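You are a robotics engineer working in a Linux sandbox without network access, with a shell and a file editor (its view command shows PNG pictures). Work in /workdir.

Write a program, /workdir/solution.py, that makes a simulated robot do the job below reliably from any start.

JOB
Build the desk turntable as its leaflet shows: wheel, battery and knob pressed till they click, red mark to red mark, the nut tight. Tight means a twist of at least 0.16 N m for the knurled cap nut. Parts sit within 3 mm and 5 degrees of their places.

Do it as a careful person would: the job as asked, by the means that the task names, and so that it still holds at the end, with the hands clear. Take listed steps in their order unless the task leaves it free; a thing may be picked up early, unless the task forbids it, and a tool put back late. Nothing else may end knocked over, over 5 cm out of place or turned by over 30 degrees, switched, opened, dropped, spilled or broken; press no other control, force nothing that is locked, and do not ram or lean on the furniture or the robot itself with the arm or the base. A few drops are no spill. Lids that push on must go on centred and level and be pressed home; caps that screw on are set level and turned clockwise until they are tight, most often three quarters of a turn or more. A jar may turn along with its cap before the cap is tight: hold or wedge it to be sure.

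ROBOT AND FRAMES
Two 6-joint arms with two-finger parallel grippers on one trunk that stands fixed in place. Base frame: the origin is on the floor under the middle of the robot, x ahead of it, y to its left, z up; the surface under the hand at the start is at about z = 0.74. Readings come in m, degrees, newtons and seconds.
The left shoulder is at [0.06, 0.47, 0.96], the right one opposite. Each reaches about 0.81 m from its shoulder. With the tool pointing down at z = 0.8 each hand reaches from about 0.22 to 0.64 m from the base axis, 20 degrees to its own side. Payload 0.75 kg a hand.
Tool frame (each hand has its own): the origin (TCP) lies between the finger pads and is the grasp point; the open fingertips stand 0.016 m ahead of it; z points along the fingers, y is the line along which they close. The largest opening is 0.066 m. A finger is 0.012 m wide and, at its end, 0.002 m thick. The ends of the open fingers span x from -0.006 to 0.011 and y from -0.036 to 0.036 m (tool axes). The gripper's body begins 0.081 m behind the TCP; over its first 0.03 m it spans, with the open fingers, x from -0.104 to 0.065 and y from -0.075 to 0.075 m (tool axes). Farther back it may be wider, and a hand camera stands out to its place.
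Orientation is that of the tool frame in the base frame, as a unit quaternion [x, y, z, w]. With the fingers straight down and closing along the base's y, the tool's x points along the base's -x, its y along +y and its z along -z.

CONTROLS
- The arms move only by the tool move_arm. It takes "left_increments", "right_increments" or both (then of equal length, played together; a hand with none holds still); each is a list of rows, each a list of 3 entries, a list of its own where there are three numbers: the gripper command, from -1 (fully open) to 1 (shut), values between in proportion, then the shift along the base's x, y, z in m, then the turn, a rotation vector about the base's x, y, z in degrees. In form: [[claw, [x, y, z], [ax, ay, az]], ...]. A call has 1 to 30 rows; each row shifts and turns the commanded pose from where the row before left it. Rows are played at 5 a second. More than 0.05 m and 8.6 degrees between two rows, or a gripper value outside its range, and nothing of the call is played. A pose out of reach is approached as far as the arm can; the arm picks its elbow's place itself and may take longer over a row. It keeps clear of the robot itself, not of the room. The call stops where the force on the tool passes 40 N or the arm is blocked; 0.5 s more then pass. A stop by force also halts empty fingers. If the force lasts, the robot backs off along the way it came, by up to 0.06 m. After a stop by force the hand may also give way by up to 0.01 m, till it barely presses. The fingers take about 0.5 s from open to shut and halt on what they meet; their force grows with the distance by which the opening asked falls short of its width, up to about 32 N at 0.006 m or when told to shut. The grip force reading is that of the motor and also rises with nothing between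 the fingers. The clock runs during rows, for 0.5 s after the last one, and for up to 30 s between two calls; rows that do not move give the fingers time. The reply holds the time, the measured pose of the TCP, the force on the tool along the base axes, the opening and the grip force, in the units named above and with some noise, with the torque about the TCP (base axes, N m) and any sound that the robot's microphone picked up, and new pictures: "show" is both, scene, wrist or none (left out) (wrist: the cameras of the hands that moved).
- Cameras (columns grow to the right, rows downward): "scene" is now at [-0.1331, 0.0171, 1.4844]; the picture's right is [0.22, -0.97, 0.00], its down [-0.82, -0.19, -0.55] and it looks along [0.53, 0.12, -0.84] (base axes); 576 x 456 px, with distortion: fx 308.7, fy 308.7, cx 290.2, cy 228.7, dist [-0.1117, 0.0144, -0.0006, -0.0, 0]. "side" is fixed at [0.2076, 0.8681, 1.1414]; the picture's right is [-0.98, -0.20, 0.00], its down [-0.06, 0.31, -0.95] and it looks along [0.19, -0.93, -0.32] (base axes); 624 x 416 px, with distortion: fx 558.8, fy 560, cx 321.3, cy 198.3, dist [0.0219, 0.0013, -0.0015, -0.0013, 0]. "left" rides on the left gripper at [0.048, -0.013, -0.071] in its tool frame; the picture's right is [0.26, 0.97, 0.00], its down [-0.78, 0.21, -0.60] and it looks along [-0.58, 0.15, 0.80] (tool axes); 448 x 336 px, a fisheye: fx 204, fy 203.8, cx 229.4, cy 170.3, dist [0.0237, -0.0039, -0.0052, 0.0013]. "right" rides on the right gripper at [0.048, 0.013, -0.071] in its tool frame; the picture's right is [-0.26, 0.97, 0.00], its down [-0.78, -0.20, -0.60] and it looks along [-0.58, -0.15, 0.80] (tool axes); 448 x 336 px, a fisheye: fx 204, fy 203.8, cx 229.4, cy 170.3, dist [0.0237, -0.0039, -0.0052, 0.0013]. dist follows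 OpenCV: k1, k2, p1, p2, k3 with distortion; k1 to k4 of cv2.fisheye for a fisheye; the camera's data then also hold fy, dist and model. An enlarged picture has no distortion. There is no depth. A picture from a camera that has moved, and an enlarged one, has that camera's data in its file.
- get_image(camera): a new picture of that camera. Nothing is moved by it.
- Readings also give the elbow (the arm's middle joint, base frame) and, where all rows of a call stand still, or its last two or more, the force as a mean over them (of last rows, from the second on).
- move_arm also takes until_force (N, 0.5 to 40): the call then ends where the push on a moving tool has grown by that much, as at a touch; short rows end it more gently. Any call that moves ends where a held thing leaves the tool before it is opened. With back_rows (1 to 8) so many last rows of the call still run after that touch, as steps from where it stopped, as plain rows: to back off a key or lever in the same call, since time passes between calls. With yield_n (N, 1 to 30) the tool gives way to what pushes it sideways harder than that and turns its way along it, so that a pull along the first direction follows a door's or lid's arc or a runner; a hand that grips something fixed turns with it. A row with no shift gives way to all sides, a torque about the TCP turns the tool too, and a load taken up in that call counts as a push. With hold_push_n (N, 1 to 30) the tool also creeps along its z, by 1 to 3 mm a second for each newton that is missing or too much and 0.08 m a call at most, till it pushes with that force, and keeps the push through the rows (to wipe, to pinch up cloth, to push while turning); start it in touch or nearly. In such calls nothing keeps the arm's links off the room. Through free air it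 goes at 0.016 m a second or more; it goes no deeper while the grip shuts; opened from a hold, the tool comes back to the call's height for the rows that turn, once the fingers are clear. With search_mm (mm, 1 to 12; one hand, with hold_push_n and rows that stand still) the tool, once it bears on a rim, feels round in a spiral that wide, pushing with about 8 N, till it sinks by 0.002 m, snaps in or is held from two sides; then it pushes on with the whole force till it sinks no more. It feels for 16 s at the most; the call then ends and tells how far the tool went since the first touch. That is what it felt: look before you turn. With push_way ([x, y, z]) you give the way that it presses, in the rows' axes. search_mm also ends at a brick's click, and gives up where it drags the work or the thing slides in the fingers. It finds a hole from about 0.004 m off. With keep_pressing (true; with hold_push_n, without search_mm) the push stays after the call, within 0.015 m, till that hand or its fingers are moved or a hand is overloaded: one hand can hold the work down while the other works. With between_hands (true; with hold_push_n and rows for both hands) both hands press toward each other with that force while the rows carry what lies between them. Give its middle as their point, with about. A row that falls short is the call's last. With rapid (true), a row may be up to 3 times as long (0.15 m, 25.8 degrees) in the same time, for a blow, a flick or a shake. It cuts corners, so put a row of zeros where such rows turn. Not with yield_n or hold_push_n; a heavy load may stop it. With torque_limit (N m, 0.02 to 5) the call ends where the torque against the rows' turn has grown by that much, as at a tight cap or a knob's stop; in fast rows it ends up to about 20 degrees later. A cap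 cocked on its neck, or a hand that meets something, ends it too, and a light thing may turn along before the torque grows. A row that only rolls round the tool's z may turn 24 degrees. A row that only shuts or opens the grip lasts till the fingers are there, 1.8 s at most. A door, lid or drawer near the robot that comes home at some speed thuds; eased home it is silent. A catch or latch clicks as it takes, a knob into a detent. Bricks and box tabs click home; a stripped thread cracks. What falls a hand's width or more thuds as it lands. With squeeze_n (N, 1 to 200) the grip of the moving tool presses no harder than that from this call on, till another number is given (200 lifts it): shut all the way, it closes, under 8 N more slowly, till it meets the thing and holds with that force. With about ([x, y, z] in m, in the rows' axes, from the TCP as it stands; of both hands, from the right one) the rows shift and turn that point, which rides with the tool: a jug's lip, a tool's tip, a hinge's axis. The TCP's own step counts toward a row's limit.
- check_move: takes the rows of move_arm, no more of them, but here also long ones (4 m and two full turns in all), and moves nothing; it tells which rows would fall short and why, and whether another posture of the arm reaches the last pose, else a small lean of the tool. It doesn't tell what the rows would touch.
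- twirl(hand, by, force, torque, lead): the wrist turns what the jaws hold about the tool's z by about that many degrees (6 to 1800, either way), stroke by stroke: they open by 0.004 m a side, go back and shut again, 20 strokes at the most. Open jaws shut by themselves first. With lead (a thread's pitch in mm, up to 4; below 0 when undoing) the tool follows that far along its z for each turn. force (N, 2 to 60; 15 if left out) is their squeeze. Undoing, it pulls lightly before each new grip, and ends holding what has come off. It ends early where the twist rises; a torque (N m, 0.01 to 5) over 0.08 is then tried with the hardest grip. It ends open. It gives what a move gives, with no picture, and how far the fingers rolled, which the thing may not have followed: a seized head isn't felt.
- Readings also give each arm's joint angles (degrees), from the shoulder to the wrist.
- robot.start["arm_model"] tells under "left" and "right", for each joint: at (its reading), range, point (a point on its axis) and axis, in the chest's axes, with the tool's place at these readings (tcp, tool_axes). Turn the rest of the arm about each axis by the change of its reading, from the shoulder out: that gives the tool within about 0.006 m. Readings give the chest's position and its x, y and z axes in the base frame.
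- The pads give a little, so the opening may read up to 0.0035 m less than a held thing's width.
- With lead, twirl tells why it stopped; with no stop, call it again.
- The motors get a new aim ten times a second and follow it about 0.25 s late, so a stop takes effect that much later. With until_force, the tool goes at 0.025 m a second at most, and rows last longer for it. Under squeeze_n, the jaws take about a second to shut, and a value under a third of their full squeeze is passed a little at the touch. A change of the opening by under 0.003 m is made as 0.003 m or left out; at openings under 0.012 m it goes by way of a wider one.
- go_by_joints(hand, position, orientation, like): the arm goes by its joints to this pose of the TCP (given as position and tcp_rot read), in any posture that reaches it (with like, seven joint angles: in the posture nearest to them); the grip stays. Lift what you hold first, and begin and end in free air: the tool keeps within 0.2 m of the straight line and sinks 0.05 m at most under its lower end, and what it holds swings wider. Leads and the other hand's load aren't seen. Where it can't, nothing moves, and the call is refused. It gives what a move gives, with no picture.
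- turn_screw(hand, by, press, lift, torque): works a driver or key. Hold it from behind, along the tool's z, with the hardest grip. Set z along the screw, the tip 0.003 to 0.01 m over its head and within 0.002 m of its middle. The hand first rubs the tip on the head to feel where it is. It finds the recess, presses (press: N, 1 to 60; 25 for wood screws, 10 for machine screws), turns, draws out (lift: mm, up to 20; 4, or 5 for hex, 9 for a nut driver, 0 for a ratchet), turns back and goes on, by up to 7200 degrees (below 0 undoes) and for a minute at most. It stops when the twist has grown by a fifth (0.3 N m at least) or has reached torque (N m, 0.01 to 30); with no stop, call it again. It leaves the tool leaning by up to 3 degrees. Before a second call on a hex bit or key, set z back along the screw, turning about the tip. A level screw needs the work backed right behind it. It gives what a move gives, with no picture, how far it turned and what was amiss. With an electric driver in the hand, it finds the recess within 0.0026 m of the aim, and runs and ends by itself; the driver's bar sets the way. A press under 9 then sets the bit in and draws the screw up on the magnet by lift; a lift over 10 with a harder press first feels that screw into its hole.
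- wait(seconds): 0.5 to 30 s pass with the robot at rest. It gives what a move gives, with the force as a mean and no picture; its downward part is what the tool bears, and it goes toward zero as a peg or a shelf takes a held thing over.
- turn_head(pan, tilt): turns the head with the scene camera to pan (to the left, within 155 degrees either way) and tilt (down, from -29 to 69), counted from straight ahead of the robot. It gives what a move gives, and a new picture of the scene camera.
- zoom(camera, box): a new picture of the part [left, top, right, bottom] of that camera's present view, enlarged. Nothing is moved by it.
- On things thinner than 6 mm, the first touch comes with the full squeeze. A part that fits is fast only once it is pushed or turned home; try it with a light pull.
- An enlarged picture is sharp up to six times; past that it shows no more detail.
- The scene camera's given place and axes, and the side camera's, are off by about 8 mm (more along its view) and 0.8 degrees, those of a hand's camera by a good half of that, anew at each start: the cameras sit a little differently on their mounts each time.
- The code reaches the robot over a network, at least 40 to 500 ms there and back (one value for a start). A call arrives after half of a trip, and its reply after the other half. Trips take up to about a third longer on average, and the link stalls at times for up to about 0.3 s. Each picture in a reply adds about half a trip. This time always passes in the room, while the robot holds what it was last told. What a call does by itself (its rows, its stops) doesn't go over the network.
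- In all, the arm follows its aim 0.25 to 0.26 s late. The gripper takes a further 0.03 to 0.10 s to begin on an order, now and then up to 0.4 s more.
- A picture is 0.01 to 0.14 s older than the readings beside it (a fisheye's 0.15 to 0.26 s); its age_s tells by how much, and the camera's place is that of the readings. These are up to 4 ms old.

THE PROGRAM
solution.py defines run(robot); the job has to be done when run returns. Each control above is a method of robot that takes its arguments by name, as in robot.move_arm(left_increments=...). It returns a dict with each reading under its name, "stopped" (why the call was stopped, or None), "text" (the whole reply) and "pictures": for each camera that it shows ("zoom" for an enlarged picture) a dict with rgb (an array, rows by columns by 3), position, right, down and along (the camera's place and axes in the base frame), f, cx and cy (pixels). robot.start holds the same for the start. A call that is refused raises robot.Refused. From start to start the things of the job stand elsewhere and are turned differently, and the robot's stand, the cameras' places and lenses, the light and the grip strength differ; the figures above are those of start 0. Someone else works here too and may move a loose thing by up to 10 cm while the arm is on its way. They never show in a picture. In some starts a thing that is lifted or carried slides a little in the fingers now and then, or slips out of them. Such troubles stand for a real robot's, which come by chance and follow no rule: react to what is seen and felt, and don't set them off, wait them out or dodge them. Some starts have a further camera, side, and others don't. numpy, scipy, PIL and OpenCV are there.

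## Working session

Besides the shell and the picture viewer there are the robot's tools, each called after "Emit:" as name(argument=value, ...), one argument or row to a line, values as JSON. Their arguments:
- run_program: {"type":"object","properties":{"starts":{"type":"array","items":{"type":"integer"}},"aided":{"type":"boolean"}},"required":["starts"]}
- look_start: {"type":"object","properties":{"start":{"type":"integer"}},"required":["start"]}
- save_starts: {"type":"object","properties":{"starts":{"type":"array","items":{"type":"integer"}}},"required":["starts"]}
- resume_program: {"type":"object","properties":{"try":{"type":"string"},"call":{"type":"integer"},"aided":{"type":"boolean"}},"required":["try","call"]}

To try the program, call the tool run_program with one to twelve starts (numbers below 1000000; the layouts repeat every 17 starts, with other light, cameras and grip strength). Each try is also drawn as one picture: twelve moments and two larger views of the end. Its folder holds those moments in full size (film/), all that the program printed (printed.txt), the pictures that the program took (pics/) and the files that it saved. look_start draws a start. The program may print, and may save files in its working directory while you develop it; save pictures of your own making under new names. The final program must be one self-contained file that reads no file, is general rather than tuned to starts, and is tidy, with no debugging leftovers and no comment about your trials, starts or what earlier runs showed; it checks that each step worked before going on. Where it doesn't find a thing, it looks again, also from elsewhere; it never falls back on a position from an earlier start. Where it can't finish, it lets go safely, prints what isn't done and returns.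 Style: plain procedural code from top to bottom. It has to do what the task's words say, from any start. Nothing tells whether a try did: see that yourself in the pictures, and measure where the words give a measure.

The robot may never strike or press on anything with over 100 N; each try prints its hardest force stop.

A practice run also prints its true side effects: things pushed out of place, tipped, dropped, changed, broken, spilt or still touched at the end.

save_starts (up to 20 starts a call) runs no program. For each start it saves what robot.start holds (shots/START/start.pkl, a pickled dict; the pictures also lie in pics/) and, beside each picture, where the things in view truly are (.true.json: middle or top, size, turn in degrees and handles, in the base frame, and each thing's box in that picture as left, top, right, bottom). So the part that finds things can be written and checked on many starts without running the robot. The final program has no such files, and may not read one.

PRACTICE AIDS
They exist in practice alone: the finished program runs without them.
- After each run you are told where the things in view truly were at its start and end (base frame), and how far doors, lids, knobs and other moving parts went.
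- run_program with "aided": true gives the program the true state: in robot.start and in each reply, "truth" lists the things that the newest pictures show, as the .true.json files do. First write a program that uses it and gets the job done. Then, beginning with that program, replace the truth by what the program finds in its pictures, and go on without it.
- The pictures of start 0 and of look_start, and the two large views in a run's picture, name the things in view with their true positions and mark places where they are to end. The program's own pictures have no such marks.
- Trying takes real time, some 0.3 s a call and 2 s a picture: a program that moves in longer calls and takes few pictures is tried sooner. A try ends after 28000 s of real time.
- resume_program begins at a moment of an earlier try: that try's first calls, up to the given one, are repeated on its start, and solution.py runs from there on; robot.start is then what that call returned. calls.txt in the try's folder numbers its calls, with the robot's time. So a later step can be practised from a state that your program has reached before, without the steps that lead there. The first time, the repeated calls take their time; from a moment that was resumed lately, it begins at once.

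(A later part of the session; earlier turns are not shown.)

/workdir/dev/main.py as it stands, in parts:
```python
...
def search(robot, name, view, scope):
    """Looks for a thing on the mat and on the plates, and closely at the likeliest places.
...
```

Emit:
run_program(
  starts=[86,88,89,90,91,92,93,94,95,96,97,98],
  aided=true,
)

```text
start 86: the program ran to its end; ended at 998 s after 597 calls; force stops 0; side effects: none; picture: runs/031_start86/film.png
truly, at the start (base frame, m): turntable base middle [0.5, 0.032, 0.781], turned -78.0 degrees; roller middle [0.489, 0.256, 0.764], turned -30.0 degrees; roller middle [0.349, 0.093, 0.752], turned 148.0 degrees; roller middle [0.444, 0.256, 0.764], turned -12.0 degrees; brass bearing middle [0.358, 0.183, 0.754], turned 6.0 degrees; stepper motor middle [0.35, 0.234, 0.76], turned -71.0 degrees; dotted platter middle [0.505, -0.222, 0.755], turned -102.0 degrees; wheel guard middle [0.317, -0.039, 0.768], turned -76.0 degrees; drive wheel middle [0.244, 0.205, 0.747], turned -89.0 degrees; knurled cap nut middle [0.242, 0.264, 0.748], turned 97.0 degrees; battery pack middle [0.325, -0.111, 0.751], turned 120.0 degrees; speed knob middle [0.275, -0.172, 0.75], turned -175.0 degrees; roller holder middle [0.486, 0.231, 0.756], turned -88.0 degrees; green plug middle [0.355, -0.379, 0.745], turned 0.0 degrees; white plug middle [0.296, -0.379, 0.746], turned 0.0 degrees; green plug middle [0.401, -0.379, 0.745], turned 0.0 degrees
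truly, at the end (base frame, m): turntable base middle [0.381, 0.027, 0.781], turned -63.0 degrees; roller middle [0.338, 0.111, 0.77], turned -63.0 degrees; roller middle [0.334, 0.025, 0.77], turned 57.0 degrees; roller middle [0.41, 0.065, 0.77], turned 178.0 degrees; brass bearing middle [0.361, 0.067, 0.769], turned -5.0 degrees; stepper motor middle [0.4, -0.008, 0.768], turned -63.0 degrees; dotted platter middle [0.361, 0.067, 0.797], turned -77.0 degrees; wheel guard middle [0.404, -0.017, 0.783], turned -63.0 degrees; drive wheel middle [0.4, -0.008, 0.786], turned 89.0 degrees; knurled cap nut middle [0.361, 0.067, 0.82], turned 177.0 degrees; battery pack middle [0.45, -0.051, 0.763], turned -63.0 degrees; speed knob middle [0.385, -0.084, 0.765], turned -119.0 degrees; copper heat sink middle [0.408, 0.5, 0.757], turned -84.0 degrees; white lead middle [0.273, -0.493, 0.743]; laser module middle [0.408, 0.57, 0.761], turned -90.0 degrees; green lead middle [0.378, -0.493, 0.743]
The turntable is built.
done 11 cpu 96 calls 597 t 997.9 real 1089

start 88: the program ran to its end; ended at 1058 s after 607 calls; force stops 0; side effects: none; picture: runs/031_start88/film.png
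truly, at the start (base frame, m): turntable base middle [0.493, 0.116, 0.781], turned -92.0 degrees; roller middle [0.273, 0.14, 0.752], turned 128.0 degrees; roller middle [0.34, 0.108, 0.752], turned -111.0 degrees; roller middle [0.349, 0.271, 0.764], turned -52.0 degrees; brass bearing middle [0.35, 0.391, 0.754], turned -129.0 degrees; stepper motor middle [0.359, -0.001, 0.76], turned -82.0 degrees; dotted platter middle [0.448, -0.149, 0.755], turned 161.0 degrees; wheel guard middle [0.325, 0.048, 0.768], turned -90.0 degrees; drive wheel middle [0.245, 0.207, 0.747], turned -145.0 degrees; knurled cap nut middle [0.269, -0.017, 0.748], turned 116.0 degrees; battery pack middle [0.302, -0.151, 0.751], turned 116.0 degrees; speed knob middle [0.262, -0.086, 0.75], turned 27.0 degrees; roller holder middle [0.389, 0.3, 0.756], turned -85.0 degrees; white plug middle [0.296, -0.279, 0.746], turned 0.0 degrees; white plug middle [0.25, -0.279, 0.746], turned 0.0 degrees; green plug middle [0.355, -0.279, 0.745], turned 0.0 degrees
truly, at the end (base frame, m): turntable base middle [0.322, 0.062, 0.781], turned -96.0 degrees; roller middle [0.282, 0.086, 0.77], turned -156.0 degrees; roller middle [0.332, 0.156, 0.77], turned -96.0 degrees; roller middle [0.367, 0.077, 0.77], turned -36.0 degrees; brass bearing middle [0.327, 0.107, 0.769], turned -173.0 degrees; stepper motor middle [0.318, 0.022, 0.768], turned 84.0 degrees; dotted platter middle [0.327, 0.107, 0.797], turned 94.0 degrees; wheel guard middle [0.317, 0.012, 0.783], turned -96.0 degrees; drive wheel middle [0.318, 0.022, 0.786], turned -120.0 degrees; knurled cap nut middle [0.326, 0.107, 0.82], turned -111.0 degrees; battery pack middle [0.336, -0.04, 0.763], turned -96.0 degrees; speed knob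 middle [0.264, -0.033, 0.765], turned -162.0 degrees; blue plug middle [0.296, -0.534, 0.745], turned 0.0 degrees; red plug middle [0.355, -0.534, 0.746], turned 0.0 degrees; blue plug middle [0.25, -0.534, 0.745], turned 0.0 degrees; red plug middle [0.401, -0.534, 0.746], turned 0.0 degrees
The turntable is built.
done 11 cpu 70 calls 607 t 1057.5 real 1015

start 89: the program ran to its end; ended at 1107 s after 596 calls; force stops 0; side effects: none; picture: runs/031_start89/film.png
truly, at the start (base frame, m): turntable base middle [0.566, 0.008, 0.781], turned -90.0 degrees; roller middle [0.61, 0.177, 0.764], turned 145.0 degrees; roller middle [0.493, 0.17, 0.764], turned 58.0 degrees; roller middle [0.44, 0.242, 0.752], turned -133.0 degrees; brass bearing middle [0.306, 0.173, 0.754], turned 122.0 degrees; stepper motor middle [0.349, 0.003, 0.76], turned -89.0 degrees; dotted platter middle [0.59, -0.273, 0.755], turned 101.0 degrees; wheel guard middle [0.423, -0.02, 0.768], turned -36.0 degrees; drive wheel middle [0.436, 0.097, 0.747], turned 172.0 degrees; knurled cap nut middle [0.405, -0.214, 0.748], turned 159.0 degrees; battery pack middle [0.445, -0.155, 0.751], turned 82.0 degrees; speed knob middle [0.317, -0.174, 0.75], turned -130.0 degrees; roller holder middle [0.523, 0.185, 0.756], turned -90.0 degrees; copper heat sink middle [0.458, 0.45, 0.757], turned -84.0 degrees
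truly, at the end (base frame, m): turntable base middle [0.364, 0.042, 0.781], turned -67.0 degrees; roller middle [0.317, 0.044, 0.77], turned 53.0 degrees; roller middle [0.396, 0.077, 0.77], turned -7.0 degrees; roller middle [0.327, 0.128, 0.77], turned 113.0 degrees; brass bearing middle [0.347, 0.083, 0.769], turned 132.0 degrees; stepper motor middle [0.38, 0.005, 0.768], turned -157.0 degrees; dotted platter middle [0.347, 0.083, 0.797], turned 107.0 degrees; wheel guard middle [0.384, -0.004, 0.783], turned -67.0 degrees; drive wheel middle [0.38, 0.005, 0.786], turned 94.0 degrees; knurled cap nut middle [0.347, 0.083, 0.82], turned 117.0 degrees; battery pack middle [0.427, -0.041, 0.763], turned -67.0 degrees; speed knob middle [0.359, -0.069, 0.765], turned -95.0 degrees; white plug middle [0.3, -0.429, 0.746], turned 0.0 degrees; white lead middle [0.323, -0.544, 0.743]; white plug middle [0.346, -0.429, 0.746], turned 0.0 degrees; laser module middle [0.458, 0.52, 0.761], turned -90.0 degrees
The turntable is built.
done 11 cpu 95 calls 596 t 1106.5 real 1098

start 90: the program ran to its end; ended at 887 s after 508 calls; force stops 0; side effects: none; picture: runs/031_start90/film.png
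truly, at the start (base frame, m): turntable base middle [0.517, 0.01, 0.781], turned -92.0 degrees; roller middle [0.369, 0.088, 0.752], turned -62.0 degrees; roller middle [0.628, -0.086, 0.752], turned -71.0 degrees; roller middle [0.561, 0.242, 0.752], turned 54.0 degrees; brass bearing middle [0.328, 0.219, 0.754], turned 115.0 degrees; stepper motor middle [0.644, -0.017, 0.76], turned 141.0 degrees; dotted platter middle [0.579, -0.27, 0.755], turned -167.0 degrees; wheel guard middle [0.328, -0.097, 0.768], turned -57.0 degrees; drive wheel middle [0.316, 0.118, 0.747], turned -159.0 degrees; knurled cap nut middle [0.307, 0.038, 0.748], turned 54.0 degrees; battery pack middle [0.351, -0.29, 0.751], turned 104.0 degrees; speed knob middle [0.329, -0.213, 0.75], turned 28.0 degrees; roller holder middle [0.523, 0.185, 0.756], turned -90.0 degrees; white plug middle [0.346, -0.429, 0.746], turned 0.0 degrees; white plug middle [0.3, -0.429, 0.746], turned 0.0 degrees; green plug middle [0.405, -0.429, 0.745], turned 0.0 degrees
truly, at the end (base frame, m): turntable base middle [0.373, -0.125, 0.781], turned -83.0 degrees; roller middle [0.362, -0.031, 0.77], turned -83.0 degrees; roller middle [0.328, -0.11, 0.77], turned 37.0 degrees; roller middle [0.414, -0.1, 0.77], turned 157.0 degrees; brass bearing middle [0.368, -0.08, 0.769], turned 171.0 degrees; stepper motor middle [0.378, -0.165, 0.768], turned -173.0 degrees; dotted platter middle [0.368, -0.08, 0.797], turned -176.0 degrees; wheel guard middle [0.379, -0.175, 0.783], turned -83.0 degrees; drive wheel middle [0.378, -0.165, 0.786], turned 147.0 degrees; knurled cap nut middle [0.368, -0.08, 0.82], turned -117.0 degrees; battery pack middle [0.41, -0.221, 0.764], turned -83.0 degrees; speed knob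 middle [0.337, -0.23, 0.765], turned 39.0 degrees; white plug middle [0.3, -0.429, 0.746], turned 0.0 degrees; white lead middle [0.323, -0.544, 0.743]; white plug middle [0.346, -0.429, 0.746], turned 0.0 degrees; green plug middle [0.405, -0.429, 0.745], turned 0.0 degrees
The turntable is built.
done 11 cpu 48 calls 508 t 887.2 real 839

start 91: the program ran to its end; ended at 1050 s after 587 calls; force stops 1, the hardest at 43 N; side effects: none; picture: runs/031_start91/film.png
truly, at the start (base frame, m): turntable base middle [0.537, 0.007, 0.781], turned -89.0 degrees; roller middle [0.456, 0.242, 0.751], turned 17.0 degrees; roller middle [0.382, 0.248, 0.752], turned 151.0 degrees; roller middle [0.302, 0.188, 0.752], turned -103.0 degrees; brass bearing middle [0.413, -0.011, 0.754], turned -4.0 degrees; stepper motor middle [0.361, -0.223, 0.76], turned 15.0 degrees; dotted platter middle [0.532, -0.262, 0.755], turned -38.0 degrees; wheel guard middle [0.345, -0.112, 0.768], turned 85.0 degrees; drive wheel middle [0.401, 0.122, 0.747], turned 141.0 degrees; knurled cap nut middle [0.339, 0.018, 0.748], turned -88.0 degrees; battery pack middle [0.368, -0.319, 0.751], turned 42.0 degrees; speed knob middle [0.424, 0.041, 0.75], turned -110.0 degrees; white plug middle [0.346, -0.429, 0.746], turned 0.0 degrees; white plug middle [0.3, -0.429, 0.746], turned 0.0 degrees; green plug middle [0.405, -0.429, 0.745], turned 0.0 degrees; green plug middle [0.451, -0.429, 0.745], turned 0.0 degrees
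truly, at the end (base frame, m): turntable base middle [0.361, 0.042, 0.781], turned -61.0 degrees; roller middle [0.313, 0.038, 0.77], turned -121.0 degrees; roller middle [0.315, 0.124, 0.77], turned 119.0 degrees; roller middle [0.389, 0.081, 0.77], turned -1.0 degrees; brass bearing middle [0.339, 0.081, 0.769], turned -75.0 degrees; stepper motor middle [0.38, 0.007, 0.768], turned 29.0 degrees; dotted platter middle [0.339, 0.081, 0.797], turned -24.0 degrees; wheel guard middle [0.385, -0.002, 0.783], turned -61.0 degrees; drive wheel middle [0.38, 0.007, 0.786], turned 74.0 degrees; knurled cap nut middle [0.339, 0.081, 0.82], turned 54.0 degrees; battery pack middle [0.431, -0.034, 0.763], turned -61.0 degrees; speed knob middle [0.367, -0.069, 0.765], turned -31.0 degrees; white plug middle [0.3, -0.429, 0.746], turned 0.0 degrees; white lead middle [0.323, -0.544, 0.743]; white plug middle [0.346, -0.429, 0.746], turned 0.0 degrees; green plug middle [0.405, -0.429, 0.745], turned 0.0 degrees
The turntable is built.
done 11 cpu 48 calls 587 t 1050.2 real 1022

start 92: the program ran to its end; ended at 1047 s after 591 calls; force stops 0; side effects: none; picture: runs/031_start92/film.png
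truly, at the start (base frame, m): turntable base middle [0.523, -0.015, 0.781], turned -90.0 degrees; roller middle [0.351, 0.059, 0.752], turned 175.0 degrees; roller middle [0.637, 0.11, 0.752], turned -12.0 degrees; roller middle [0.433, 0.226, 0.752], turned 32.0 degrees; brass bearing middle [0.321, 0.169, 0.754], turned -29.0 degrees; stepper motor middle [0.295, 0.049, 0.76], turned 33.0 degrees; dotted platter middle [0.526, -0.237, 0.755], turned 98.0 degrees; wheel guard middle [0.321, -0.032, 0.768], turned 36.0 degrees; drive wheel middle [0.375, 0.083, 0.747], turned 10.0 degrees; knurled cap nut middle [0.393, -0.049, 0.748], turned 64.0 degrees; battery pack middle [0.311, -0.347, 0.751], turned -171.0 degrees; speed knob middle [0.381, -0.232, 0.75], turned 90.0 degrees; white plug middle [0.346, -0.429, 0.746], turned 0.0 degrees; white plug middle [0.3, -0.429, 0.746], turned 0.0 degrees; roller holder middle [0.501, 0.182, 0.756], turned -87.0 degrees; green plug middle [0.405, -0.429, 0.745], turned 0.0 degrees
truly, at the end (base frame, m): turntable base middle [0.364, 0.026, 0.781], turned -60.0 degrees; roller middle [0.318, 0.108, 0.77], turned 120.0 degrees; roller middle [0.391, 0.065, 0.77], turned 0.0 degrees; roller middle [0.317, 0.022, 0.77], turned 60.0 degrees; brass bearing middle [0.342, 0.065, 0.769], turned -38.0 degrees; stepper motor middle [0.384, -0.009, 0.768], turned 30.0 degrees; dotted platter middle [0.342, 0.065, 0.797], turned 86.0 degrees; wheel guard middle [0.389, -0.018, 0.783], turned -60.0 degrees; drive wheel middle [0.384, -0.009, 0.786], turned 132.0 degrees; knurled cap nut middle [0.342, 0.065, 0.82], turned -67.0 degrees; battery pack middle [0.435, -0.049, 0.763], turned -60.0 degrees; speed knob middle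 [0.372, -0.085, 0.765], turned 137.0 degrees; white lead middle [0.323, -0.544, 0.743]; white plug middle [0.3, -0.429, 0.746], turned 0.0 degrees; white plug middle [0.346, -0.429, 0.746], turned 0.0 degrees; laser module middle [0.458, 0.52, 0.761], turned -90.0 degrees
The turntable is built.
done 11 cpu 77 calls 591 t 1046.7 real 998

start 93: the program ran to its end; ended at 992 s after 549 calls; force stops 0; side effects: none; picture: runs/031_start93/film.png
truly, at the start (base frame, m): turntable base middle [0.544, -0.074, 0.781], turned -76.0 degrees; roller middle [0.36, 0.087, 0.752], turned -20.0 degrees; roller middle [0.382, 0.187, 0.752], turned -162.0 degrees; roller middle [0.608, 0.187, 0.752], turned 17.0 degrees; brass bearing middle [0.298, 0.164, 0.754], turned 25.0 degrees; stepper motor middle [0.379, -0.22, 0.76], turned -160.0 degrees; dotted platter middle [0.53, -0.316, 0.755], turned -167.0 degrees; wheel guard middle [0.366, -0.323, 0.768], turned 58.0 degrees; drive wheel middle [0.33, 0.108, 0.747], turned 134.0 degrees; knurled cap nut middle [0.343, 0.01, 0.748], turned 99.0 degrees; battery pack middle [0.382, -0.06, 0.751], turned 166.0 degrees; speed knob middle [0.383, -0.128, 0.75], turned -41.0 degrees; roller holder middle [0.523, 0.135, 0.756], turned -90.0 degrees; copper heat sink middle [0.458, 0.4, 0.757], turned -84.0 degrees; white plug middle [0.346, -0.479, 0.746], turned 0.0 degrees; green plug middle [0.405, -0.479, 0.745], turned 0.0 degrees
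truly, at the end (base frame, m): turntable base middle [0.378, -0.119, 0.781], turned -67.0 degrees; roller middle [0.341, -0.033, 0.77], turned -67.0 degrees; roller middle [0.41, -0.085, 0.77], turned -7.0 degrees; roller middle [0.33, -0.118, 0.77], turned 53.0 degrees; brass bearing middle [0.36, -0.078, 0.769], turned 95.0 degrees; stepper motor middle [0.393, -0.156, 0.768], turned -157.0 degrees; dotted platter middle [0.36, -0.078, 0.797], turned -176.0 degrees; wheel guard middle [0.397, -0.165, 0.783], turned -67.0 degrees; drive wheel middle [0.393, -0.156, 0.786], turned -172.0 degrees; knurled cap nut middle [0.36, -0.078, 0.82], turned 158.0 degrees; battery pack middle [0.439, -0.201, 0.763], turned -68.0 degrees; speed knob middle [0.372, -0.23, 0.765], turned -60.0 degrees; white plug middle [0.3, -0.479, 0.746], turned 0.0 degrees; white plug middle [0.346, -0.479, 0.746], turned 0.0 degrees; green plug middle [0.405, -0.479, 0.745], turned 0.0 degrees; white lead middle [0.323, -0.594, 0.743]
The turntable is built.
done 11 cpu 53 calls 549 t 991.6 real 939

start 94: the program ran to its end; ended at 989 s after 553 calls; force stops 0; side effects: none; picture: runs/031_start94/film.png
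truly, at the start (base frame, m): turntable base middle [0.484, -0.009, 0.781], turned -81.0 degrees; roller middle [0.325, -0.019, 0.752], turned -98.0 degrees; roller middle [0.51, 0.236, 0.752], turned 71.0 degrees; roller middle [0.296, 0.061, 0.752], turned 167.0 degrees; brass bearing middle [0.337, 0.227, 0.754], turned -109.0 degrees; stepper motor middle [0.303, 0.132, 0.76], turned 114.0 degrees; dotted platter middle [0.498, -0.281, 0.755], turned -9.0 degrees; wheel guard middle [0.328, -0.12, 0.768], turned -80.0 degrees; drive wheel middle [0.262, 0.234, 0.747], turned -52.0 degrees; knurled cap nut middle [0.267, 0.011, 0.748], turned -41.0 degrees; battery pack middle [0.316, -0.183, 0.751], turned -106.0 degrees; speed knob middle [0.317, -0.25, 0.75], turned -159.0 degrees; roller holder middle [0.473, 0.185, 0.756], turned -90.0 degrees; green plug middle [0.355, -0.429, 0.745], turned 0.0 degrees; green plug middle [0.401, -0.429, 0.745], turned 0.0 degrees; white plug middle [0.296, -0.429, 0.746], turned 0.0 degrees
truly, at the end (base frame, m): turntable base middle [0.38, 0.018, 0.781], turned -75.0 degrees; roller middle [0.417, 0.049, 0.77], turned -15.0 degrees; roller middle [0.334, 0.027, 0.77], turned 45.0 degrees; roller middle [0.356, 0.109, 0.77], turned 105.0 degrees; brass bearing middle [0.369, 0.062, 0.769], turned -134.0 degrees; stepper motor middle [0.391, -0.02, 0.768], turned -165.0 degrees; dotted platter middle [0.369, 0.062, 0.797], turned 7.0 degrees; wheel guard middle [0.394, -0.03, 0.783], turned -75.0 degrees; drive wheel middle [0.391, -0.02, 0.786], turned 22.0 degrees; knurled cap nut middle [0.369, 0.062, 0.82], turned 54.0 degrees; battery pack middle [0.431, -0.072, 0.763], turned -75.0 degrees; speed knob middle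 [0.36, -0.091, 0.765], turned -117.0 degrees; laser module middle [0.408, 0.52, 0.761], turned -90.0 degrees; copper heat sink middle [0.408, 0.45, 0.757], turned -84.0 degrees; white plug middle [0.296, -0.429, 0.746], turned 0.0 degrees; green plug middle [0.355, -0.429, 0.745], turned 0.0 degrees
The turntable is built.
done 11 cpu 73 calls 553 t 988.6 real 960

start 95: the program ran to its end; ended at 1147 s after 528 calls; force stops 0; side effects: none; picture: runs/031_start95/film.png
truly, at the start (base frame, m): turntable base middle [0.556, -0.02, 0.781], turned -88.0 degrees; roller middle [0.369, 0.202, 0.752], turned 79.0 degrees; roller middle [0.431, 0.194, 0.752], turned 90.0 degrees; roller middle [0.346, 0.063, 0.752], turned 177.0 degrees; brass bearing middle [0.28, 0.19, 0.754], turned -93.0 degrees; stepper motor middle [0.535, 0.241, 0.76], turned -61.0 degrees; dotted platter middle [0.539, -0.269, 0.755], turned -141.0 degrees; wheel guard middle [0.353, -0.173, 0.768], turned 54.0 degrees; drive wheel middle [0.399, 0.128, 0.747], turned 134.0 degrees; knurled cap nut middle [0.411, -0.014, 0.748], turned -10.0 degrees; battery pack middle [0.394, -0.256, 0.751], turned -164.0 degrees; speed knob middle [0.444, -0.094, 0.75], turned 74.0 degrees; roller holder middle [0.536, 0.175, 0.756], turned -90.0 degrees; white plug middle [0.3, -0.429, 0.746], turned 0.0 degrees; white plug middle [0.346, -0.429, 0.746], turned 0.0 degrees; green plug middle [0.405, -0.429, 0.745], turned 0.0 degrees
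truly, at the end (base frame, m): turntable base middle [0.32, -0.093, 0.781], turned -78.0 degrees; roller middle [0.359, -0.065, 0.77], turned -18.0 degrees; roller middle [0.274, -0.082, 0.77], turned 42.0 degrees; roller middle [0.301, -0.001, 0.77], turned 102.0 degrees; brass bearing middle [0.311, -0.049, 0.769], turned -33.0 degrees; stepper motor middle [0.328, -0.132, 0.768], turned -168.0 degrees; dotted platter middle [0.311, -0.049, 0.797], turned -128.0 degrees; wheel guard middle [0.33, -0.142, 0.783], turned -78.0 degrees; drive wheel middle [0.328, -0.132, 0.786], turned 71.0 degrees; knurled cap nut middle [0.311, -0.049, 0.82], turned 170.0 degrees; battery pack middle [0.365, -0.186, 0.763], turned -79.0 degrees; speed knob middle [0.293, -0.2, 0.765], turned 38.0 degrees; white plug middle [0.3, -0.429, 0.746], turned 0.0 degrees; white plug middle [0.346, -0.429, 0.746], turned 0.0 degrees; white lead middle [0.323, -0.544, 0.743]; green plug middle [0.405, -0.429, 0.745], turned 0.0 degrees
The turntable is built.
done 11 cpu 66 calls 528 t 1147.0 real 1076

start 96: the program ran to its end; ended at 1007 s after 529 calls; force stops 0; side effects: none; picture: runs/031_start96/film.png
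truly, at the start (base frame, m): turntable base middle [0.56, 0.0, 0.781], turned -83.0 degrees; roller middle [0.66, 0.229, 0.751], turned 49.0 degrees; roller middle [0.317, 0.052, 0.752], turned 121.0 degrees; roller middle [0.331, 0.254, 0.752], turned 121.0 degrees; brass bearing middle [0.371, 0.199, 0.754], turned -178.0 degrees; stepper motor middle [0.392, -0.026, 0.76], turned 177.0 degrees; dotted platter middle [0.557, -0.26, 0.755], turned -98.0 degrees; wheel guard middle [0.416, -0.32, 0.768], turned -51.0 degrees; drive wheel middle [0.35, 0.15, 0.747], turned -5.0 degrees; knurled cap nut middle [0.439, 0.015, 0.748], turned -173.0 degrees; battery pack middle [0.302, -0.339, 0.751], turned -137.0 degrees; speed knob middle [0.385, -0.223, 0.75], turned -57.0 degrees; roller holder middle [0.531, 0.195, 0.756], turned -98.0 degrees; white plug middle [0.3, -0.429, 0.746], turned 0.0 degrees; white plug middle [0.346, -0.429, 0.746], turned 0.0 degrees; green plug middle [0.405, -0.429, 0.745], turned 0.0 degrees
truly, at the end (base frame, m): turntable base middle [0.366, -0.043, 0.781], turned -46.0 degrees; roller middle [0.322, -0.059, 0.77], turned -106.0 degrees; roller middle [0.3, 0.026, 0.77], turned 134.0 degrees; roller middle [0.383, 0.001, 0.77], turned 14.0 degrees; brass bearing middle [0.335, -0.011, 0.769], turned 136.0 degrees; stepper motor middle [0.394, -0.072, 0.768], turned -136.0 degrees; dotted platter middle [0.335, -0.011, 0.797], turned -52.0 degrees; wheel guard middle [0.401, -0.079, 0.783], turned -46.0 degrees; drive wheel middle [0.394, -0.072, 0.786], turned -73.0 degrees; knurled cap nut middle [0.335, -0.011, 0.82], turned -20.0 degrees; battery pack middle [0.454, -0.098, 0.763], turned -46.0 degrees; speed knob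 middle [0.401, -0.149, 0.765], turned 4.0 degrees; white plug middle [0.3, -0.429, 0.746], turned 0.0 degrees; white lead middle [0.323, -0.543, 0.743]; white plug middle [0.346, -0.429, 0.746], turned 0.0 degrees; green plug middle [0.405, -0.429, 0.745], turned 0.0 degrees
The turntable is built.
done 11 cpu 71 calls 529 t 1006.5 real 958

start 97: the program ran to its end; ended at 969 s after 521 calls; force stops 0; side effects: none; picture: runs/031_start97/film.png
truly, at the start (base frame, m): turntable base middle [0.543, 0.002, 0.781], turned -80.0 degrees; roller middle [0.386, 0.203, 0.752], turned 67.0 degrees; roller middle [0.541, 0.237, 0.752], turned -74.0 degrees; roller middle [0.415, 0.253, 0.752], turned 29.0 degrees; brass bearing middle [0.318, 0.225, 0.754], turned -114.0 degrees; stepper motor middle [0.31, 0.032, 0.76], turned 114.0 degrees; dotted platter middle [0.433, -0.288, 0.755], turned 158.0 degrees; wheel guard middle [0.312, -0.111, 0.768], turned 39.0 degrees; drive wheel middle [0.414, 0.034, 0.747], turned 8.0 degrees; knurled cap nut middle [0.405, -0.104, 0.748], turned 86.0 degrees; battery pack middle [0.29, -0.201, 0.751], turned -179.0 degrees; speed knob middle [0.625, -0.174, 0.75], turned 173.0 degrees; roller holder middle [0.523, 0.185, 0.756], turned -90.0 degrees
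truly, at the end (base frame, m): turntable base middle [0.368, 0.027, 0.781], turned -82.0 degrees; roller middle [0.323, 0.041, 0.77], turned 38.0 degrees; roller middle [0.408, 0.053, 0.77], turned -22.0 degrees; roller middle [0.355, 0.121, 0.77], turned -82.0 degrees; brass bearing middle [0.362, 0.071, 0.769], turned -122.0 degrees; stepper motor middle [0.374, -0.013, 0.768], turned 98.0 degrees; dotted platter middle [0.362, 0.071, 0.797], turned -165.0 degrees; wheel guard middle [0.375, -0.022, 0.783], turned -82.0 degrees; drive wheel middle [0.374, -0.013, 0.786], turned 79.0 degrees; knurled cap nut middle [0.362, 0.071, 0.82], turned 173.0 degrees; battery pack middle [0.407, -0.069, 0.763], turned -82.0 degrees; speed knob middle [0.334, -0.079, 0.765], turned -114.0 degrees; white lead middle [0.323, -0.544, 0.743]; white plug middle [0.3, -0.429, 0.746], turned 0.0 degrees; white plug middle [0.346, -0.429, 0.746], turned 0.0 degrees; laser module middle [0.458, 0.52, 0.761], turned -90.0 degrees
The turntable is built.
done 11 cpu 44 calls 521 t 969.1 real 853

start 98: the program ran to its end; ended at 1014 s after 518 calls; force stops 0; side effects: none; picture: runs/031_start98/film.png
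truly, at the start (base frame, m): turntable base middle [0.551, -0.027, 0.781], turned -81.0 degrees; roller middle [0.309, 0.129, 0.752], turned -130.0 degrees; roller middle [0.62, 0.216, 0.751], turned -122.0 degrees; roller middle [0.53, 0.11, 0.752], turned 45.0 degrees; brass bearing middle [0.33, 0.221, 0.754], turned -108.0 degrees; stepper motor middle [0.361, -0.11, 0.76], turned 180.0 degrees; dotted platter middle [0.535, -0.286, 0.755], turned 139.0 degrees; wheel guard middle [0.364, -0.226, 0.768], turned -67.0 degrees; drive wheel middle [0.338, 0.019, 0.747], turned 2.0 degrees; knurled cap nut middle [0.4, -0.054, 0.748], turned 78.0 degrees; battery pack middle [0.411, 0.08, 0.751], turned 31.0 degrees; speed knob middle [0.285, -0.187, 0.75], turned -84.0 degrees; white plug middle [0.346, -0.429, 0.746], turned 0.0 degrees; green plug middle [0.405, -0.429, 0.745], turned 0.0 degrees; white plug middle [0.3, -0.429, 0.746], turned 0.0 degrees; green plug middle [0.451, -0.429, 0.745], turned 0.0 degrees
truly, at the end (base frame, m): turntable base middle [0.37, 0.006, 0.781], turned -52.0 degrees; roller middle [0.323, -0.005, 0.77], turned -112.0 degrees; roller middle [0.392, 0.048, 0.77], turned -172.0 degrees; roller middle [0.311, 0.081, 0.77], turned 128.0 degrees; brass bearing middle [0.342, 0.041, 0.769], turned -112.0 degrees; stepper motor middle [0.395, -0.026, 0.768], turned 128.0 degrees; dotted platter middle [0.342, 0.041, 0.797], turned 178.0 degrees; wheel guard middle [0.401, -0.033, 0.783], turned -52.0 degrees; drive wheel middle [0.395, -0.026, 0.786], turned -6.0 degrees; knurled cap nut middle [0.342, 0.041, 0.82], turned 164.0 degrees; battery pack middle [0.451, -0.057, 0.763], turned -52.0 degrees; speed knob middle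 [0.394, -0.102, 0.765], turned -44.0 degrees; white lead middle [0.323, -0.544, 0.743]; white plug middle [0.3, -0.429, 0.746], turned 0.0 degrees; white plug middle [0.346, -0.429, 0.746], turned 0.0 degrees; laser module middle [0.458, 0.52, 0.761], turned -90.0 degrees
The turntable is built.
done 11 cpu 60 calls 518 t 1013.4 real 946
```

```bash
cd /workdir; python3 st.py 031 | cut -c1-200; for r in runs/031_start*; do echo -n "${r#*start}: "; W=110 ./dl ${r#runs/} 0 2000 | grep -v " pick ->\|inspect\|search.*<\|audit\|torque grew" | cut -c1-80| tr '\n' ';' | cut -c1-500; echo; done
```

```text
inspect
  guard 21 [0.78 0.8  0.84 0.86 0.86 0.87 0.88 0.88] 0.89
  battery 41 [0.57 0.68 0.69 0.7  0.7  0.7  0.71 0.71] 0.76
  roller 53 [-0.37 -0.07  0.64  0.65  0.67  0.68  0.68  0.68] 0.75
  base 12 [0.63 0.65 0.67 0.69 0.7  0.73 0.73 0.74] 0.73
  motor 21 [0.71 0.73 0.73 0.73 0.74 0.76 0.76 0.76] 0.78
  bearing 13 [0.76 0.76 0.79 0.79 0.8  0.8  0.8  0.81] 0.8
  wheel 17 [0.76 0.76 0.77 0.79 0.82 0.83 0.84 0.84] 0.85
  platter 12 [0.82 0.87 0.9  0.9  0.91 0.91 0.91 0.92] 0.91
  nut 23 [0.74 0.77 0.79 0.8  0.81 0.81 0.81 0.81] 0.85
  knob 17 [0.76 0.78 0.8  0.8  0.81 0.81 0.82 0.83] 0.84
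held
  guard 24 [0.7  0.71 0.72 0.73 0.74 0.74] 0.78
  battery 33 [0.56 0.58 0.65 0.67 0.69 0.7 ] 0.76
  roller 52 [0.28 0.28 0.35 0.67 0.69 0.75] 0.82
  motor 25 [0.56 0.65 0.67 0.68 0.68 0.69] 0.76
  bearing 18 [0.78 0.82 0.83 0.83 0.83 0.83] 0.85
  wheel 23 [0.64 0.64 0.65 0.67 0.69 0.72] 0.75
  platter 14 [0.73 0.75 0.75 0.76 0.76 0.77] 0.78
  nut 109 [0.58 0.64 0.66 0.68 0.69 0.69] 0.77
  knob 26 [0.79 0.79 0.79 0.8  0.8  0.8 ] 0.82
base [0.61 0.61 0.63 0.63 0.63 0.64 0.64 0.64 0.64 0.65] 0.73
seat
  roller 74 q 0.48 xy [0.92 1.   1.9 ] z [-0.8 -0.5  0.1  1.  14.2] ang [2.26 2.41 3.13]
  motor 12 q 0.77 xy [0.71 0.78 0.95] z [-1.6  -1.15  0.05  0.4   0.4 ] ang [4.2  4.37 4.57]
  bearing 24 q 0.79 xy [0.71 0.71 0.72] z [-0.2  -0.17  0.3   1.04  2.2 ] ang [1.   1.25 1.36]
  platter 12 q 0.84 xy [0.36 0.5  0.51] z [-1.   -0.7  -0.55 -0.3  -0.1 ] ang [0.41 0.45 0.45]
  guard 24 q 0.66 xy [0.54 0.6  0.61] z [-0.9  -0.7  -0.25  0.    0.1 ] ang [1.24 1.28 1.49]
  knob 2 q 0.78 xy [0.3  0.63] z [2.8  2.81 2.85 2.89 2.9 ] ang [1.2  1.58]
pecks
  roller {1: 32, 2: 4}
  motor {1: 8, 2: 4}
  bearing {1: 7, 2: 5}
  wheel {1: 7, 2: 4, 3: 1}
  platter {1: 10, 2: 2}
  nut {1: 12}
  guard {1: 9, 2: 3}
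  knob {1: 3, 2: 9}
  battery {1: 10, 2: 2}
86: 75 look_around ;136 pick  ;145 look_around ;

88: 578 << move_arm stopped in row 6 (left hand): the held thing the tool; ;

89: 129 plan roller 2  ;152 plan roller 2  ;193 pick  ;

90: 
91: 511 << move_arm stopped in row 13 (left hand): the force on the tool passed its ;

92: 
93: 
94: 
95: 
96: 
97: 
98: 
```

View /workdir/runs/031_start91/film.png

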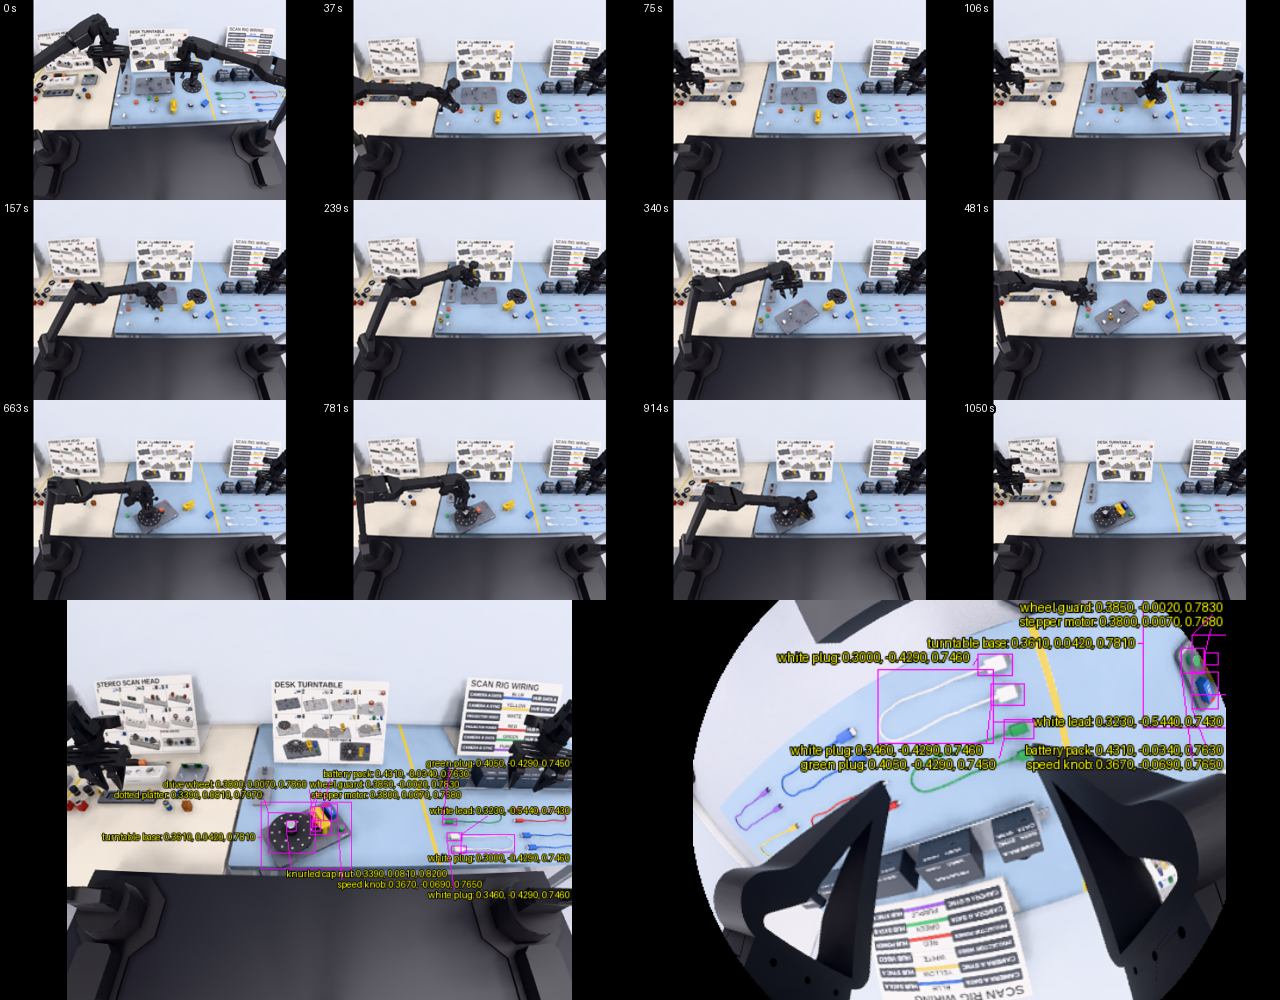

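```bash
cd /workdir && W=150 ./lg 031_start91 494 530 "" | grep -v "glide\|set_jaws\|settle\|travel" | head -36; echo; W=150 ./lg 031_start88 570 582 "" | head -22
```

```text
495 press 18 err[-1.2 5.9 -5. 0.9 0.7 0. ] F[-0.5 0.8 -0.4]
497 press 25 err[-1.2 6.1 -4.9 0.6 0.5 0.1] F[ 6.9 -10.2 -1. ]
499 press 32 err[-1.7 7.1 -5.1 1.1 0.6 0.1] F[ 6.4 -8.9 2.5]
501 click_home 9 1
502 find_base <100.0,-48.0,14.0 t0.0 y0> -> . [[0.82]] <359.4,43.3,741.4 t0.1 y-61>
502 check_seat 9 -> (<365.6,-66.6,758.4 t1.1 y-61> False) [[0.8]] [ 0.2 0.6 2.8 0.9 -0.8 0. ]
502 tap_home knob <365.6,-66.6,758.4 t1.1 y-61> 1
506 press 12 err[-1.8 2.4 -0.8 1. 0.2 -0.9] F[0.5 0.5 0.7]
508 press 18 err[-1.6 3.2 -1. 1.6 -0.1 -1.6] F[-1. 0.8 0.1]
510 press 25 err[-2.6 3.6 -1.2 2.3 -0.3 -2. ] F[-2.7 5.5 -0.5]
511 << move_arm stopped in row 13 (left hand): the force on the tool passed its limit at 43 N (the readings are from after the stop); 
512 press 32 err[-2.7 3.9 -1.4 2.8 -0.5 -2. ] F[ 0.9 -1.2 -0.5]
514 tap_home 
515 find_base <100.0,-48.0,14.0 t0.0 y0> -> . [[0.75]] <359.0,43.9,740.5 t0.1 y-61>
515 check_seat 9 -> (<365.4,-66.2,757.6 t1.5 y-61> False) [[0.78]] [ 0. 0.3 2.9 1.5 -0.5 0. ]
515 tap_home knob <365.4,-66.2,757.6 t1.5 y-61> 1
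520 press 12 err[0.3 0.7 1.2 0.8 0.1 0.3] F[ 0.4 -3.5 -0.1]
522 press 18 err[3.3 2.9 0.8 0.9 0.4 0.6] F[-0.5 1.4 0.2]
524 heard snap
524 press 25 err[4.1 2.7 3.3 1.5 0.3 0.5] F[-0.9 4. -0.5]
526 tap_home 
526 click_home 
526 mount 
526 advance 
530 survey missing []
530 plan battery -> {hand=right width=30 pick=<365.7,-318.8,762.3 t0.6 y131> put=<432.2,-198.7,762.0 t0.0 y-150> place=<422.5,-187.0,751.0 t90.0 y120>
530 advance battery 10
530 pick battery <429.2,-31.6,748.7 t0.1 y-61> None
530 plan battery None -> {hand=right width=30 pick=<365.7,-318.8,762.3 t0.6 y131> put=<432.2,-198.7,762.0 t0.0 y-150> place=<422.5,-187.0,751.0 t90.0 

570 inspect battery -> 0.39 [[0.79, 0.84]] <475.0,212.0,740.2 t0.4 y59>
571 glide err[-1.4 0.5 0.1 0.1 0.1 0.2] F[ 2.6 -1.2 2.7]
572 glide err[-1.5 0.1 -0.9 0.1 -0. 0.1] F[-5.4 3.7 1.1]
573 glide err[-0. -0.7 0.9 -0.2 -0. 0.1] F[-6.6 3.6 0.1]
573 settle err[-0. -0.7 0.9 -0.2 -0. 0.1] F[-6.6 3.6 0.1]
574 glide err[-1.8 1. -2.5 0.1 0.3 -0. ] F[-1.6 0.7 2.5]
575 glide err[-0.3 -0.5 -1.2 -0.1 0.2 -0. ] F[-1. 1.1 -3.3]
575 settle err[-0.3 -0.5 -1.2 -0.1 0.2 -0. ] F[-1. 1.1 -3.3]
576 set_jaws 0 5 w48.8
576 pick -> {hand=left width=50 pick=<475.4,212.9,769.0 t7.6 y-121> put=<341.3,-41.3,778.9 t7.8 y85> place=None cost=0.66 pose=<475.0,212.0,739.8 t0.4
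577 glide err[-0.9 1.2 -3.5 0.3 0.3 0.1] F[-1.2 -0.4 -5.3]
578 << move_arm stopped in row 6 (left hand): the held thing the tool; 
578 travel -> False err[129. 231.2 14.4 2.9 0.2 141.6] F[-0.8 -0.2 0.3]
579 set_jaws 63.00 4 w62.9
580 glide err[-0.3 0. -1.1 0.1 0.1 -0.1] F[ 2.4 -2.5 -3.4]
580 advance 
581 glide err[-0.8 -0.3 -1.1 0.2 0.2 0.2] F[-0.4 0.5 -4.4]
```

```bash
cd /workdir && grep -H "find_held.*\[\[0.[23]\|check_seat.* 14.2\]\|check_seat.* 14.2 " runs/031_start*/log.txt | sed -E 's/runs\/(.*)\/log.txt:\[ *([0-9]+) [^]]*\] *=/\1 \2/' | cut -c1-150; W=150 ./lg 031_start86 66 160 "survey|inspect|pick|look_ar|plan" | head -40;  W=150 ./lg 031_start89 185 215 "survey|inspect|pick|look_ar|plan" | head -20
```

```text
031_start86 224 check_seat left 1 -> (<404.4,42.1,783.1 t86.8 y-177> False) [[0.56]] [ 1.8 -0.6 14.2 -0.3  3.1 -0.3]
031_start89 160 find_held left -> False [[0.28]] [2.1 0.  9.1] z[-28.9  49.5   0.1] w22.0
031_start92 221 find_held left -> False [[0.28]] [ 2.5  0.  10. ] z[28.8 49.6 -0.3] w22.1
031_start98 123 find_held left -> True [[0.35]] [ 0.4 -0.4 10.3] z[28.7 48.4 10.7] w21.4
69 survey missing ['roller 1', 'roller 2', 'roller 3']
75 survey missing ['roller 1', 'roller 2', 'roller 3']
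75 look_around 
101 look_around 
101 plan base -> {hand=left width=10 pick=<485.9,73.8,804.5 t14.9 y132> put=<330.5,59.3,804.5 t14.9 y132> place=None cost=0.28} 
101 plan guard . -> {hand=right width=12 pick=<313.8,-39.2,804.1 t0.3 y-167> put=<352.2,-224.8,804.0 t0.0 y-150> place=<350.0,-226.0,740.0 t0.0 y-60> 
101 pick guard <350.3,-34.0,754.1 t0.1 y-78> .
101 plan guard . -> {hand=right width=12 pick=<313.8,-39.2,804.1 t0.3 y-167> put=<352.2,-224.8,804.0 t0.0 y-150> place=<350.0,-226.0,740.0 t0.0 y-60> 
103 inspect guard -> 1.96 [[0.76, 0.91]] <312.8,-40.2,740.1 t0.6 y-77>
107 pick -> {hand=right width=12 pick=<315.0,-39.0,802.2 t0.6 y-167> put=<352.2,-224.8,804.0 t0.0 y-150> place=<350.0,-226.0,740.0 t0.0 y-60> cost=3.0
117 survey missing []
117 plan base -> {hand=left width=10 pick=<485.9,73.8,804.5 t14.9 y132> put=<330.5,59.3,804.5 t14.9 y132> place=None cost=0.28} 
117 plan battery . -> {hand=right width=50 pick=<313.9,-101.9,760.4 t37.6 y-61> put=<586.8,-140.0,766.7 t52.5 y180> place=<594.0,-140.0,740.0 t0.0 y0>
117 pick battery <385.0,-77.8,748.0 t0.1 y-78> .
117 plan battery . -> {hand=right width=50 pick=<313.9,-101.9,760.4 t37.6 y-61> put=<586.8,-140.0,766.7 t52.5 y180> place=<594.0,-140.0,740.0 t0.0 y0>
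119 inspect battery -> 1.66 [[0.85]] <325.8,-125.0,751.1 t88.4 y126>
124 pick -> {hand=right width=50 pick=<313.0,-101.8,757.3 t35.9 y-61> put=<586.8,-140.0,766.7 t52.5 y180> place=<594.0,-140.0,740.0 t0.0 y0> cost=8.40
134 survey missing []
134 plan base -> {hand=left width=10 pick=<485.9,73.8,804.5 t14.9 y132> put=<330.5,59.3,804.5 t14.9 y132> place=None cost=0.28} 
134 plan roller 3 . -> {hand=left width=24 pick=<347.8,90.4,762.7 t0.3 y148> put=<303.2,197.8,763.0 t0.0 y120> place=<302.0,200.0,752.0 t90.0 y120> co
134 pick roller 3 <320.5,108.0,769.8 t89.9 y127> .
134 plan roller 3 . -> {hand=left width=24 pick=<347.8,90.4,762.7 t0.3 y148> put=<303.2,197.8,763.0 t0.0 y120> place=<302.0,200.0,752.0 t90.0 y120> co
136 inspect roller 3 [[0.97, 0.07]] None
136 pick 
141 survey missing ['roller 3']
145 survey missing ['roller 3']
145 look_around 
152 look_around 
152 plan base -> {hand=left width=10 pick=<485.9,73.8,804.5 t14.9 y132> put=<360.5,44.3,804.5 t14.9 y132> place=None cost=0.28} 
152 pick base <370.0,0.0,740.2 t0.1 y-78>
152 plan base None -> {hand=left width=10 pick=<485.9,73.8,804.5 t14.9 y132> put=<360.5,44.3,804.5 t14.9 y132> place=None cost=0.28} 
154 inspect base -> 1.38 [[0.63]] <496.5,29.1,741.7 t0.7 y-78>
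158 pick -> {hand=left width=10 pick=<487.0,74.3,804.0 t15.6 y132> put=<360.5,44.3,804.5 t14.9 y132> place=None cost=0.28 pose=<496.5,29.1,740.3 t0.7 
191 survey missing []
191 plan roller 2 -> {hand=left width=25.40 pick=<619.0,179.4,763.3 t15.3 y175> put=<461.6,108.2,763.3 t15.0 y150> place=<462.0,108.0,752.0 t90.0 y120
191 pick roller 2 <313.5,13.1,770.0 t89.8 y-138> None
191 plan roller 2 None -> {hand=left width=25.40 pick=<619.0,179.4,763.3 t15.3 y175> put=<461.6,108.2,763.3 t15.0 y150> place=<462.0,108.0,752.0 t90.0
193 inspect roller 2 [[0.65, 0.37]] None
193 pick 
201 survey missing []
201 plan roller 2 -> {hand=left width=25.40 pick=<617.7,179.4,763.2 t22.4 y173> put=<460.1,108.0,763.2 t22.5 y180> place=<462.0,108.0,752.0 t90.0 y150
201 pick roller 2 <313.5,13.1,770.0 t89.8 y-138> None
201 plan roller 2 None -> {hand=left width=25.40 pick=<617.7,179.4,763.2 t22.4 y173> put=<460.1,108.0,763.2 t22.5 y180> place=<462.0,108.0,752.0 t90.0
203 inspect roller 2 -> 3.21 [[0.63, 0.77]] <608.0,176.9,762.6 t87.9 y140>
208 pick -> {hand=left width=25.40 pick=<606.5,176.8,770.6 t20.7 y173> put=<460.1,108.0,763.2 t22.5 y180> place=<462.0,108.0,752.0 t90.0 y150> cost=20
```

```bash
cd /workdir && W=190 ./lg 031_start91 470 500 "" | grep -v "set_jaws\|travel" | tail -28; python3 - <<'E'
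import re,glob,collections
D=collections.defaultdict(list)
for f in sorted(glob.glob('/workdir/runs/0[23][1379]_start*/log.txt')):
    kind=None; snap=False; tap=0
    for l in open(f):
        if m:=re.search(r'\] +advance (\w+)',l): kind=m[1]; tap=0
        if re.search(r'\] +tap_home',l): tap+=1
        if 'heard snap' in l: snap=True; n=int(l[1:5])
        elif snap and re.search(r'= (press|glide|wiggle|lower|hook)',l):
            m=re.search(r'= press \w+ <[^>]*> (\d+)',l); D[kind].append((m[1] if m else 'early')+'t'*tap); snap=False
for k in D: print(k,collections.Counter(D[k]))
E
```

```text
474 advance 
475 glide err[-0.1 -0.1 -2.1 0. 0. 0.2] F[ 0.1 1.2 -3.4]
478 survey missing []
478 plan knob -> {hand=left width=22 pick=<360.6,204.1,763.3 t15.1 y77> put=<365.9,-67.7,778.1 t15.1 y104> place=None cost=0.97} 
478 advance knob 9
478 pick knob <366.0,-68.2,754.8 t0.3 y-61> None
478 plan knob None -> {hand=left width=22 pick=<360.6,204.1,763.3 t15.1 y77> put=<365.9,-67.7,778.1 t15.1 y104> place=None cost=0.97} 
481 inspect knob -> 0.49 [[0.82, 0.88]] <359.8,202.8,740.1 t0.5 y50>
482 glide err[ 0.7 0.2 -0.8 -0. -0.4 -0.1] F[-0.8 0.3 2.3]
482 settle err[ 0.7 0.2 -0.8 -0. -0.4 -0.1] F[-0.8 0.3 2.3]
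483 glide err[-0.1 1.3 -0.4 0.4 0.1 0.1] F[-2.7 2.9 3.8]
483 settle err[-0.1 1.3 -0.4 0.4 0.1 0.1] F[-2.7 2.9 3.8]
484 pick -> {hand=left width=22 pick=<359.9,203.4,762.9 t15.5 y77> put=<365.9,-67.7,778.1 t15.1 y104> place=None cost=0.97 pose=<359.8,202.8,739.6 t0.5 y50>} 
485 glide err[-0.6 0.7 -2.1 0.4 0.2 0.3] F[ 2. -1.3 -4.9]
486 mount 9
486 insert 9
487 find_held [[0.84]] [ 4.8 0.1 22.8] z[-14.5 0.1 -55.4] w21.0
488 find_base <100.0,-48.0,14.0 t0.0 y0> False -> . [[0.81]] <359.9,42.3,740.1 t0.1 y-61>
489 glide err[-0.1 0.5 -0.8 0. -0.1 0.1] F[-4.1 7. 0.5]
489 settle err[-0.1 0.5 -0.8 0. -0.1 0.1] F[-4.1 7. 0.5]
490 glide err[ 0.3 -0.2 1.5 -0.1 -0.2 0.2] F[-5.2 7.2 2.8]
491 glide err[ 0.3 -0.5 2.1 -0.1 -0.2 0.1] F[0.1 0.6 2.4]
491 lower_in knob <365.7,-67.4,777.3 t14.6 y104> 
491 insert -> <365.7,-67.4,777.3 t14.6 y104> 
493 press 12 err[ 0.3 0.5 1.6 -0.7 -0.2 0. ] F[ 8. -14.4 -0.8]
495 press 18 err[-1.2 5.9 -5. 0.9 0.7 0. ] F[-0.5 0.8 -0.4]
497 press 25 err[-1.2 6.1 -4.9 0.6 0.5 0.1] F[ 6.9 -10.2 -1. ]
499 press 32 err[-1.7 7.1 -5.1 1.1 0.6 0.1] F[ 6.4 -8.9 2.5]
wheel Counter({'12': 34, '18': 4})
knob Counter({'12': 34, '25': 2, '25tt': 1})
battery Counter({'15': 36})
```

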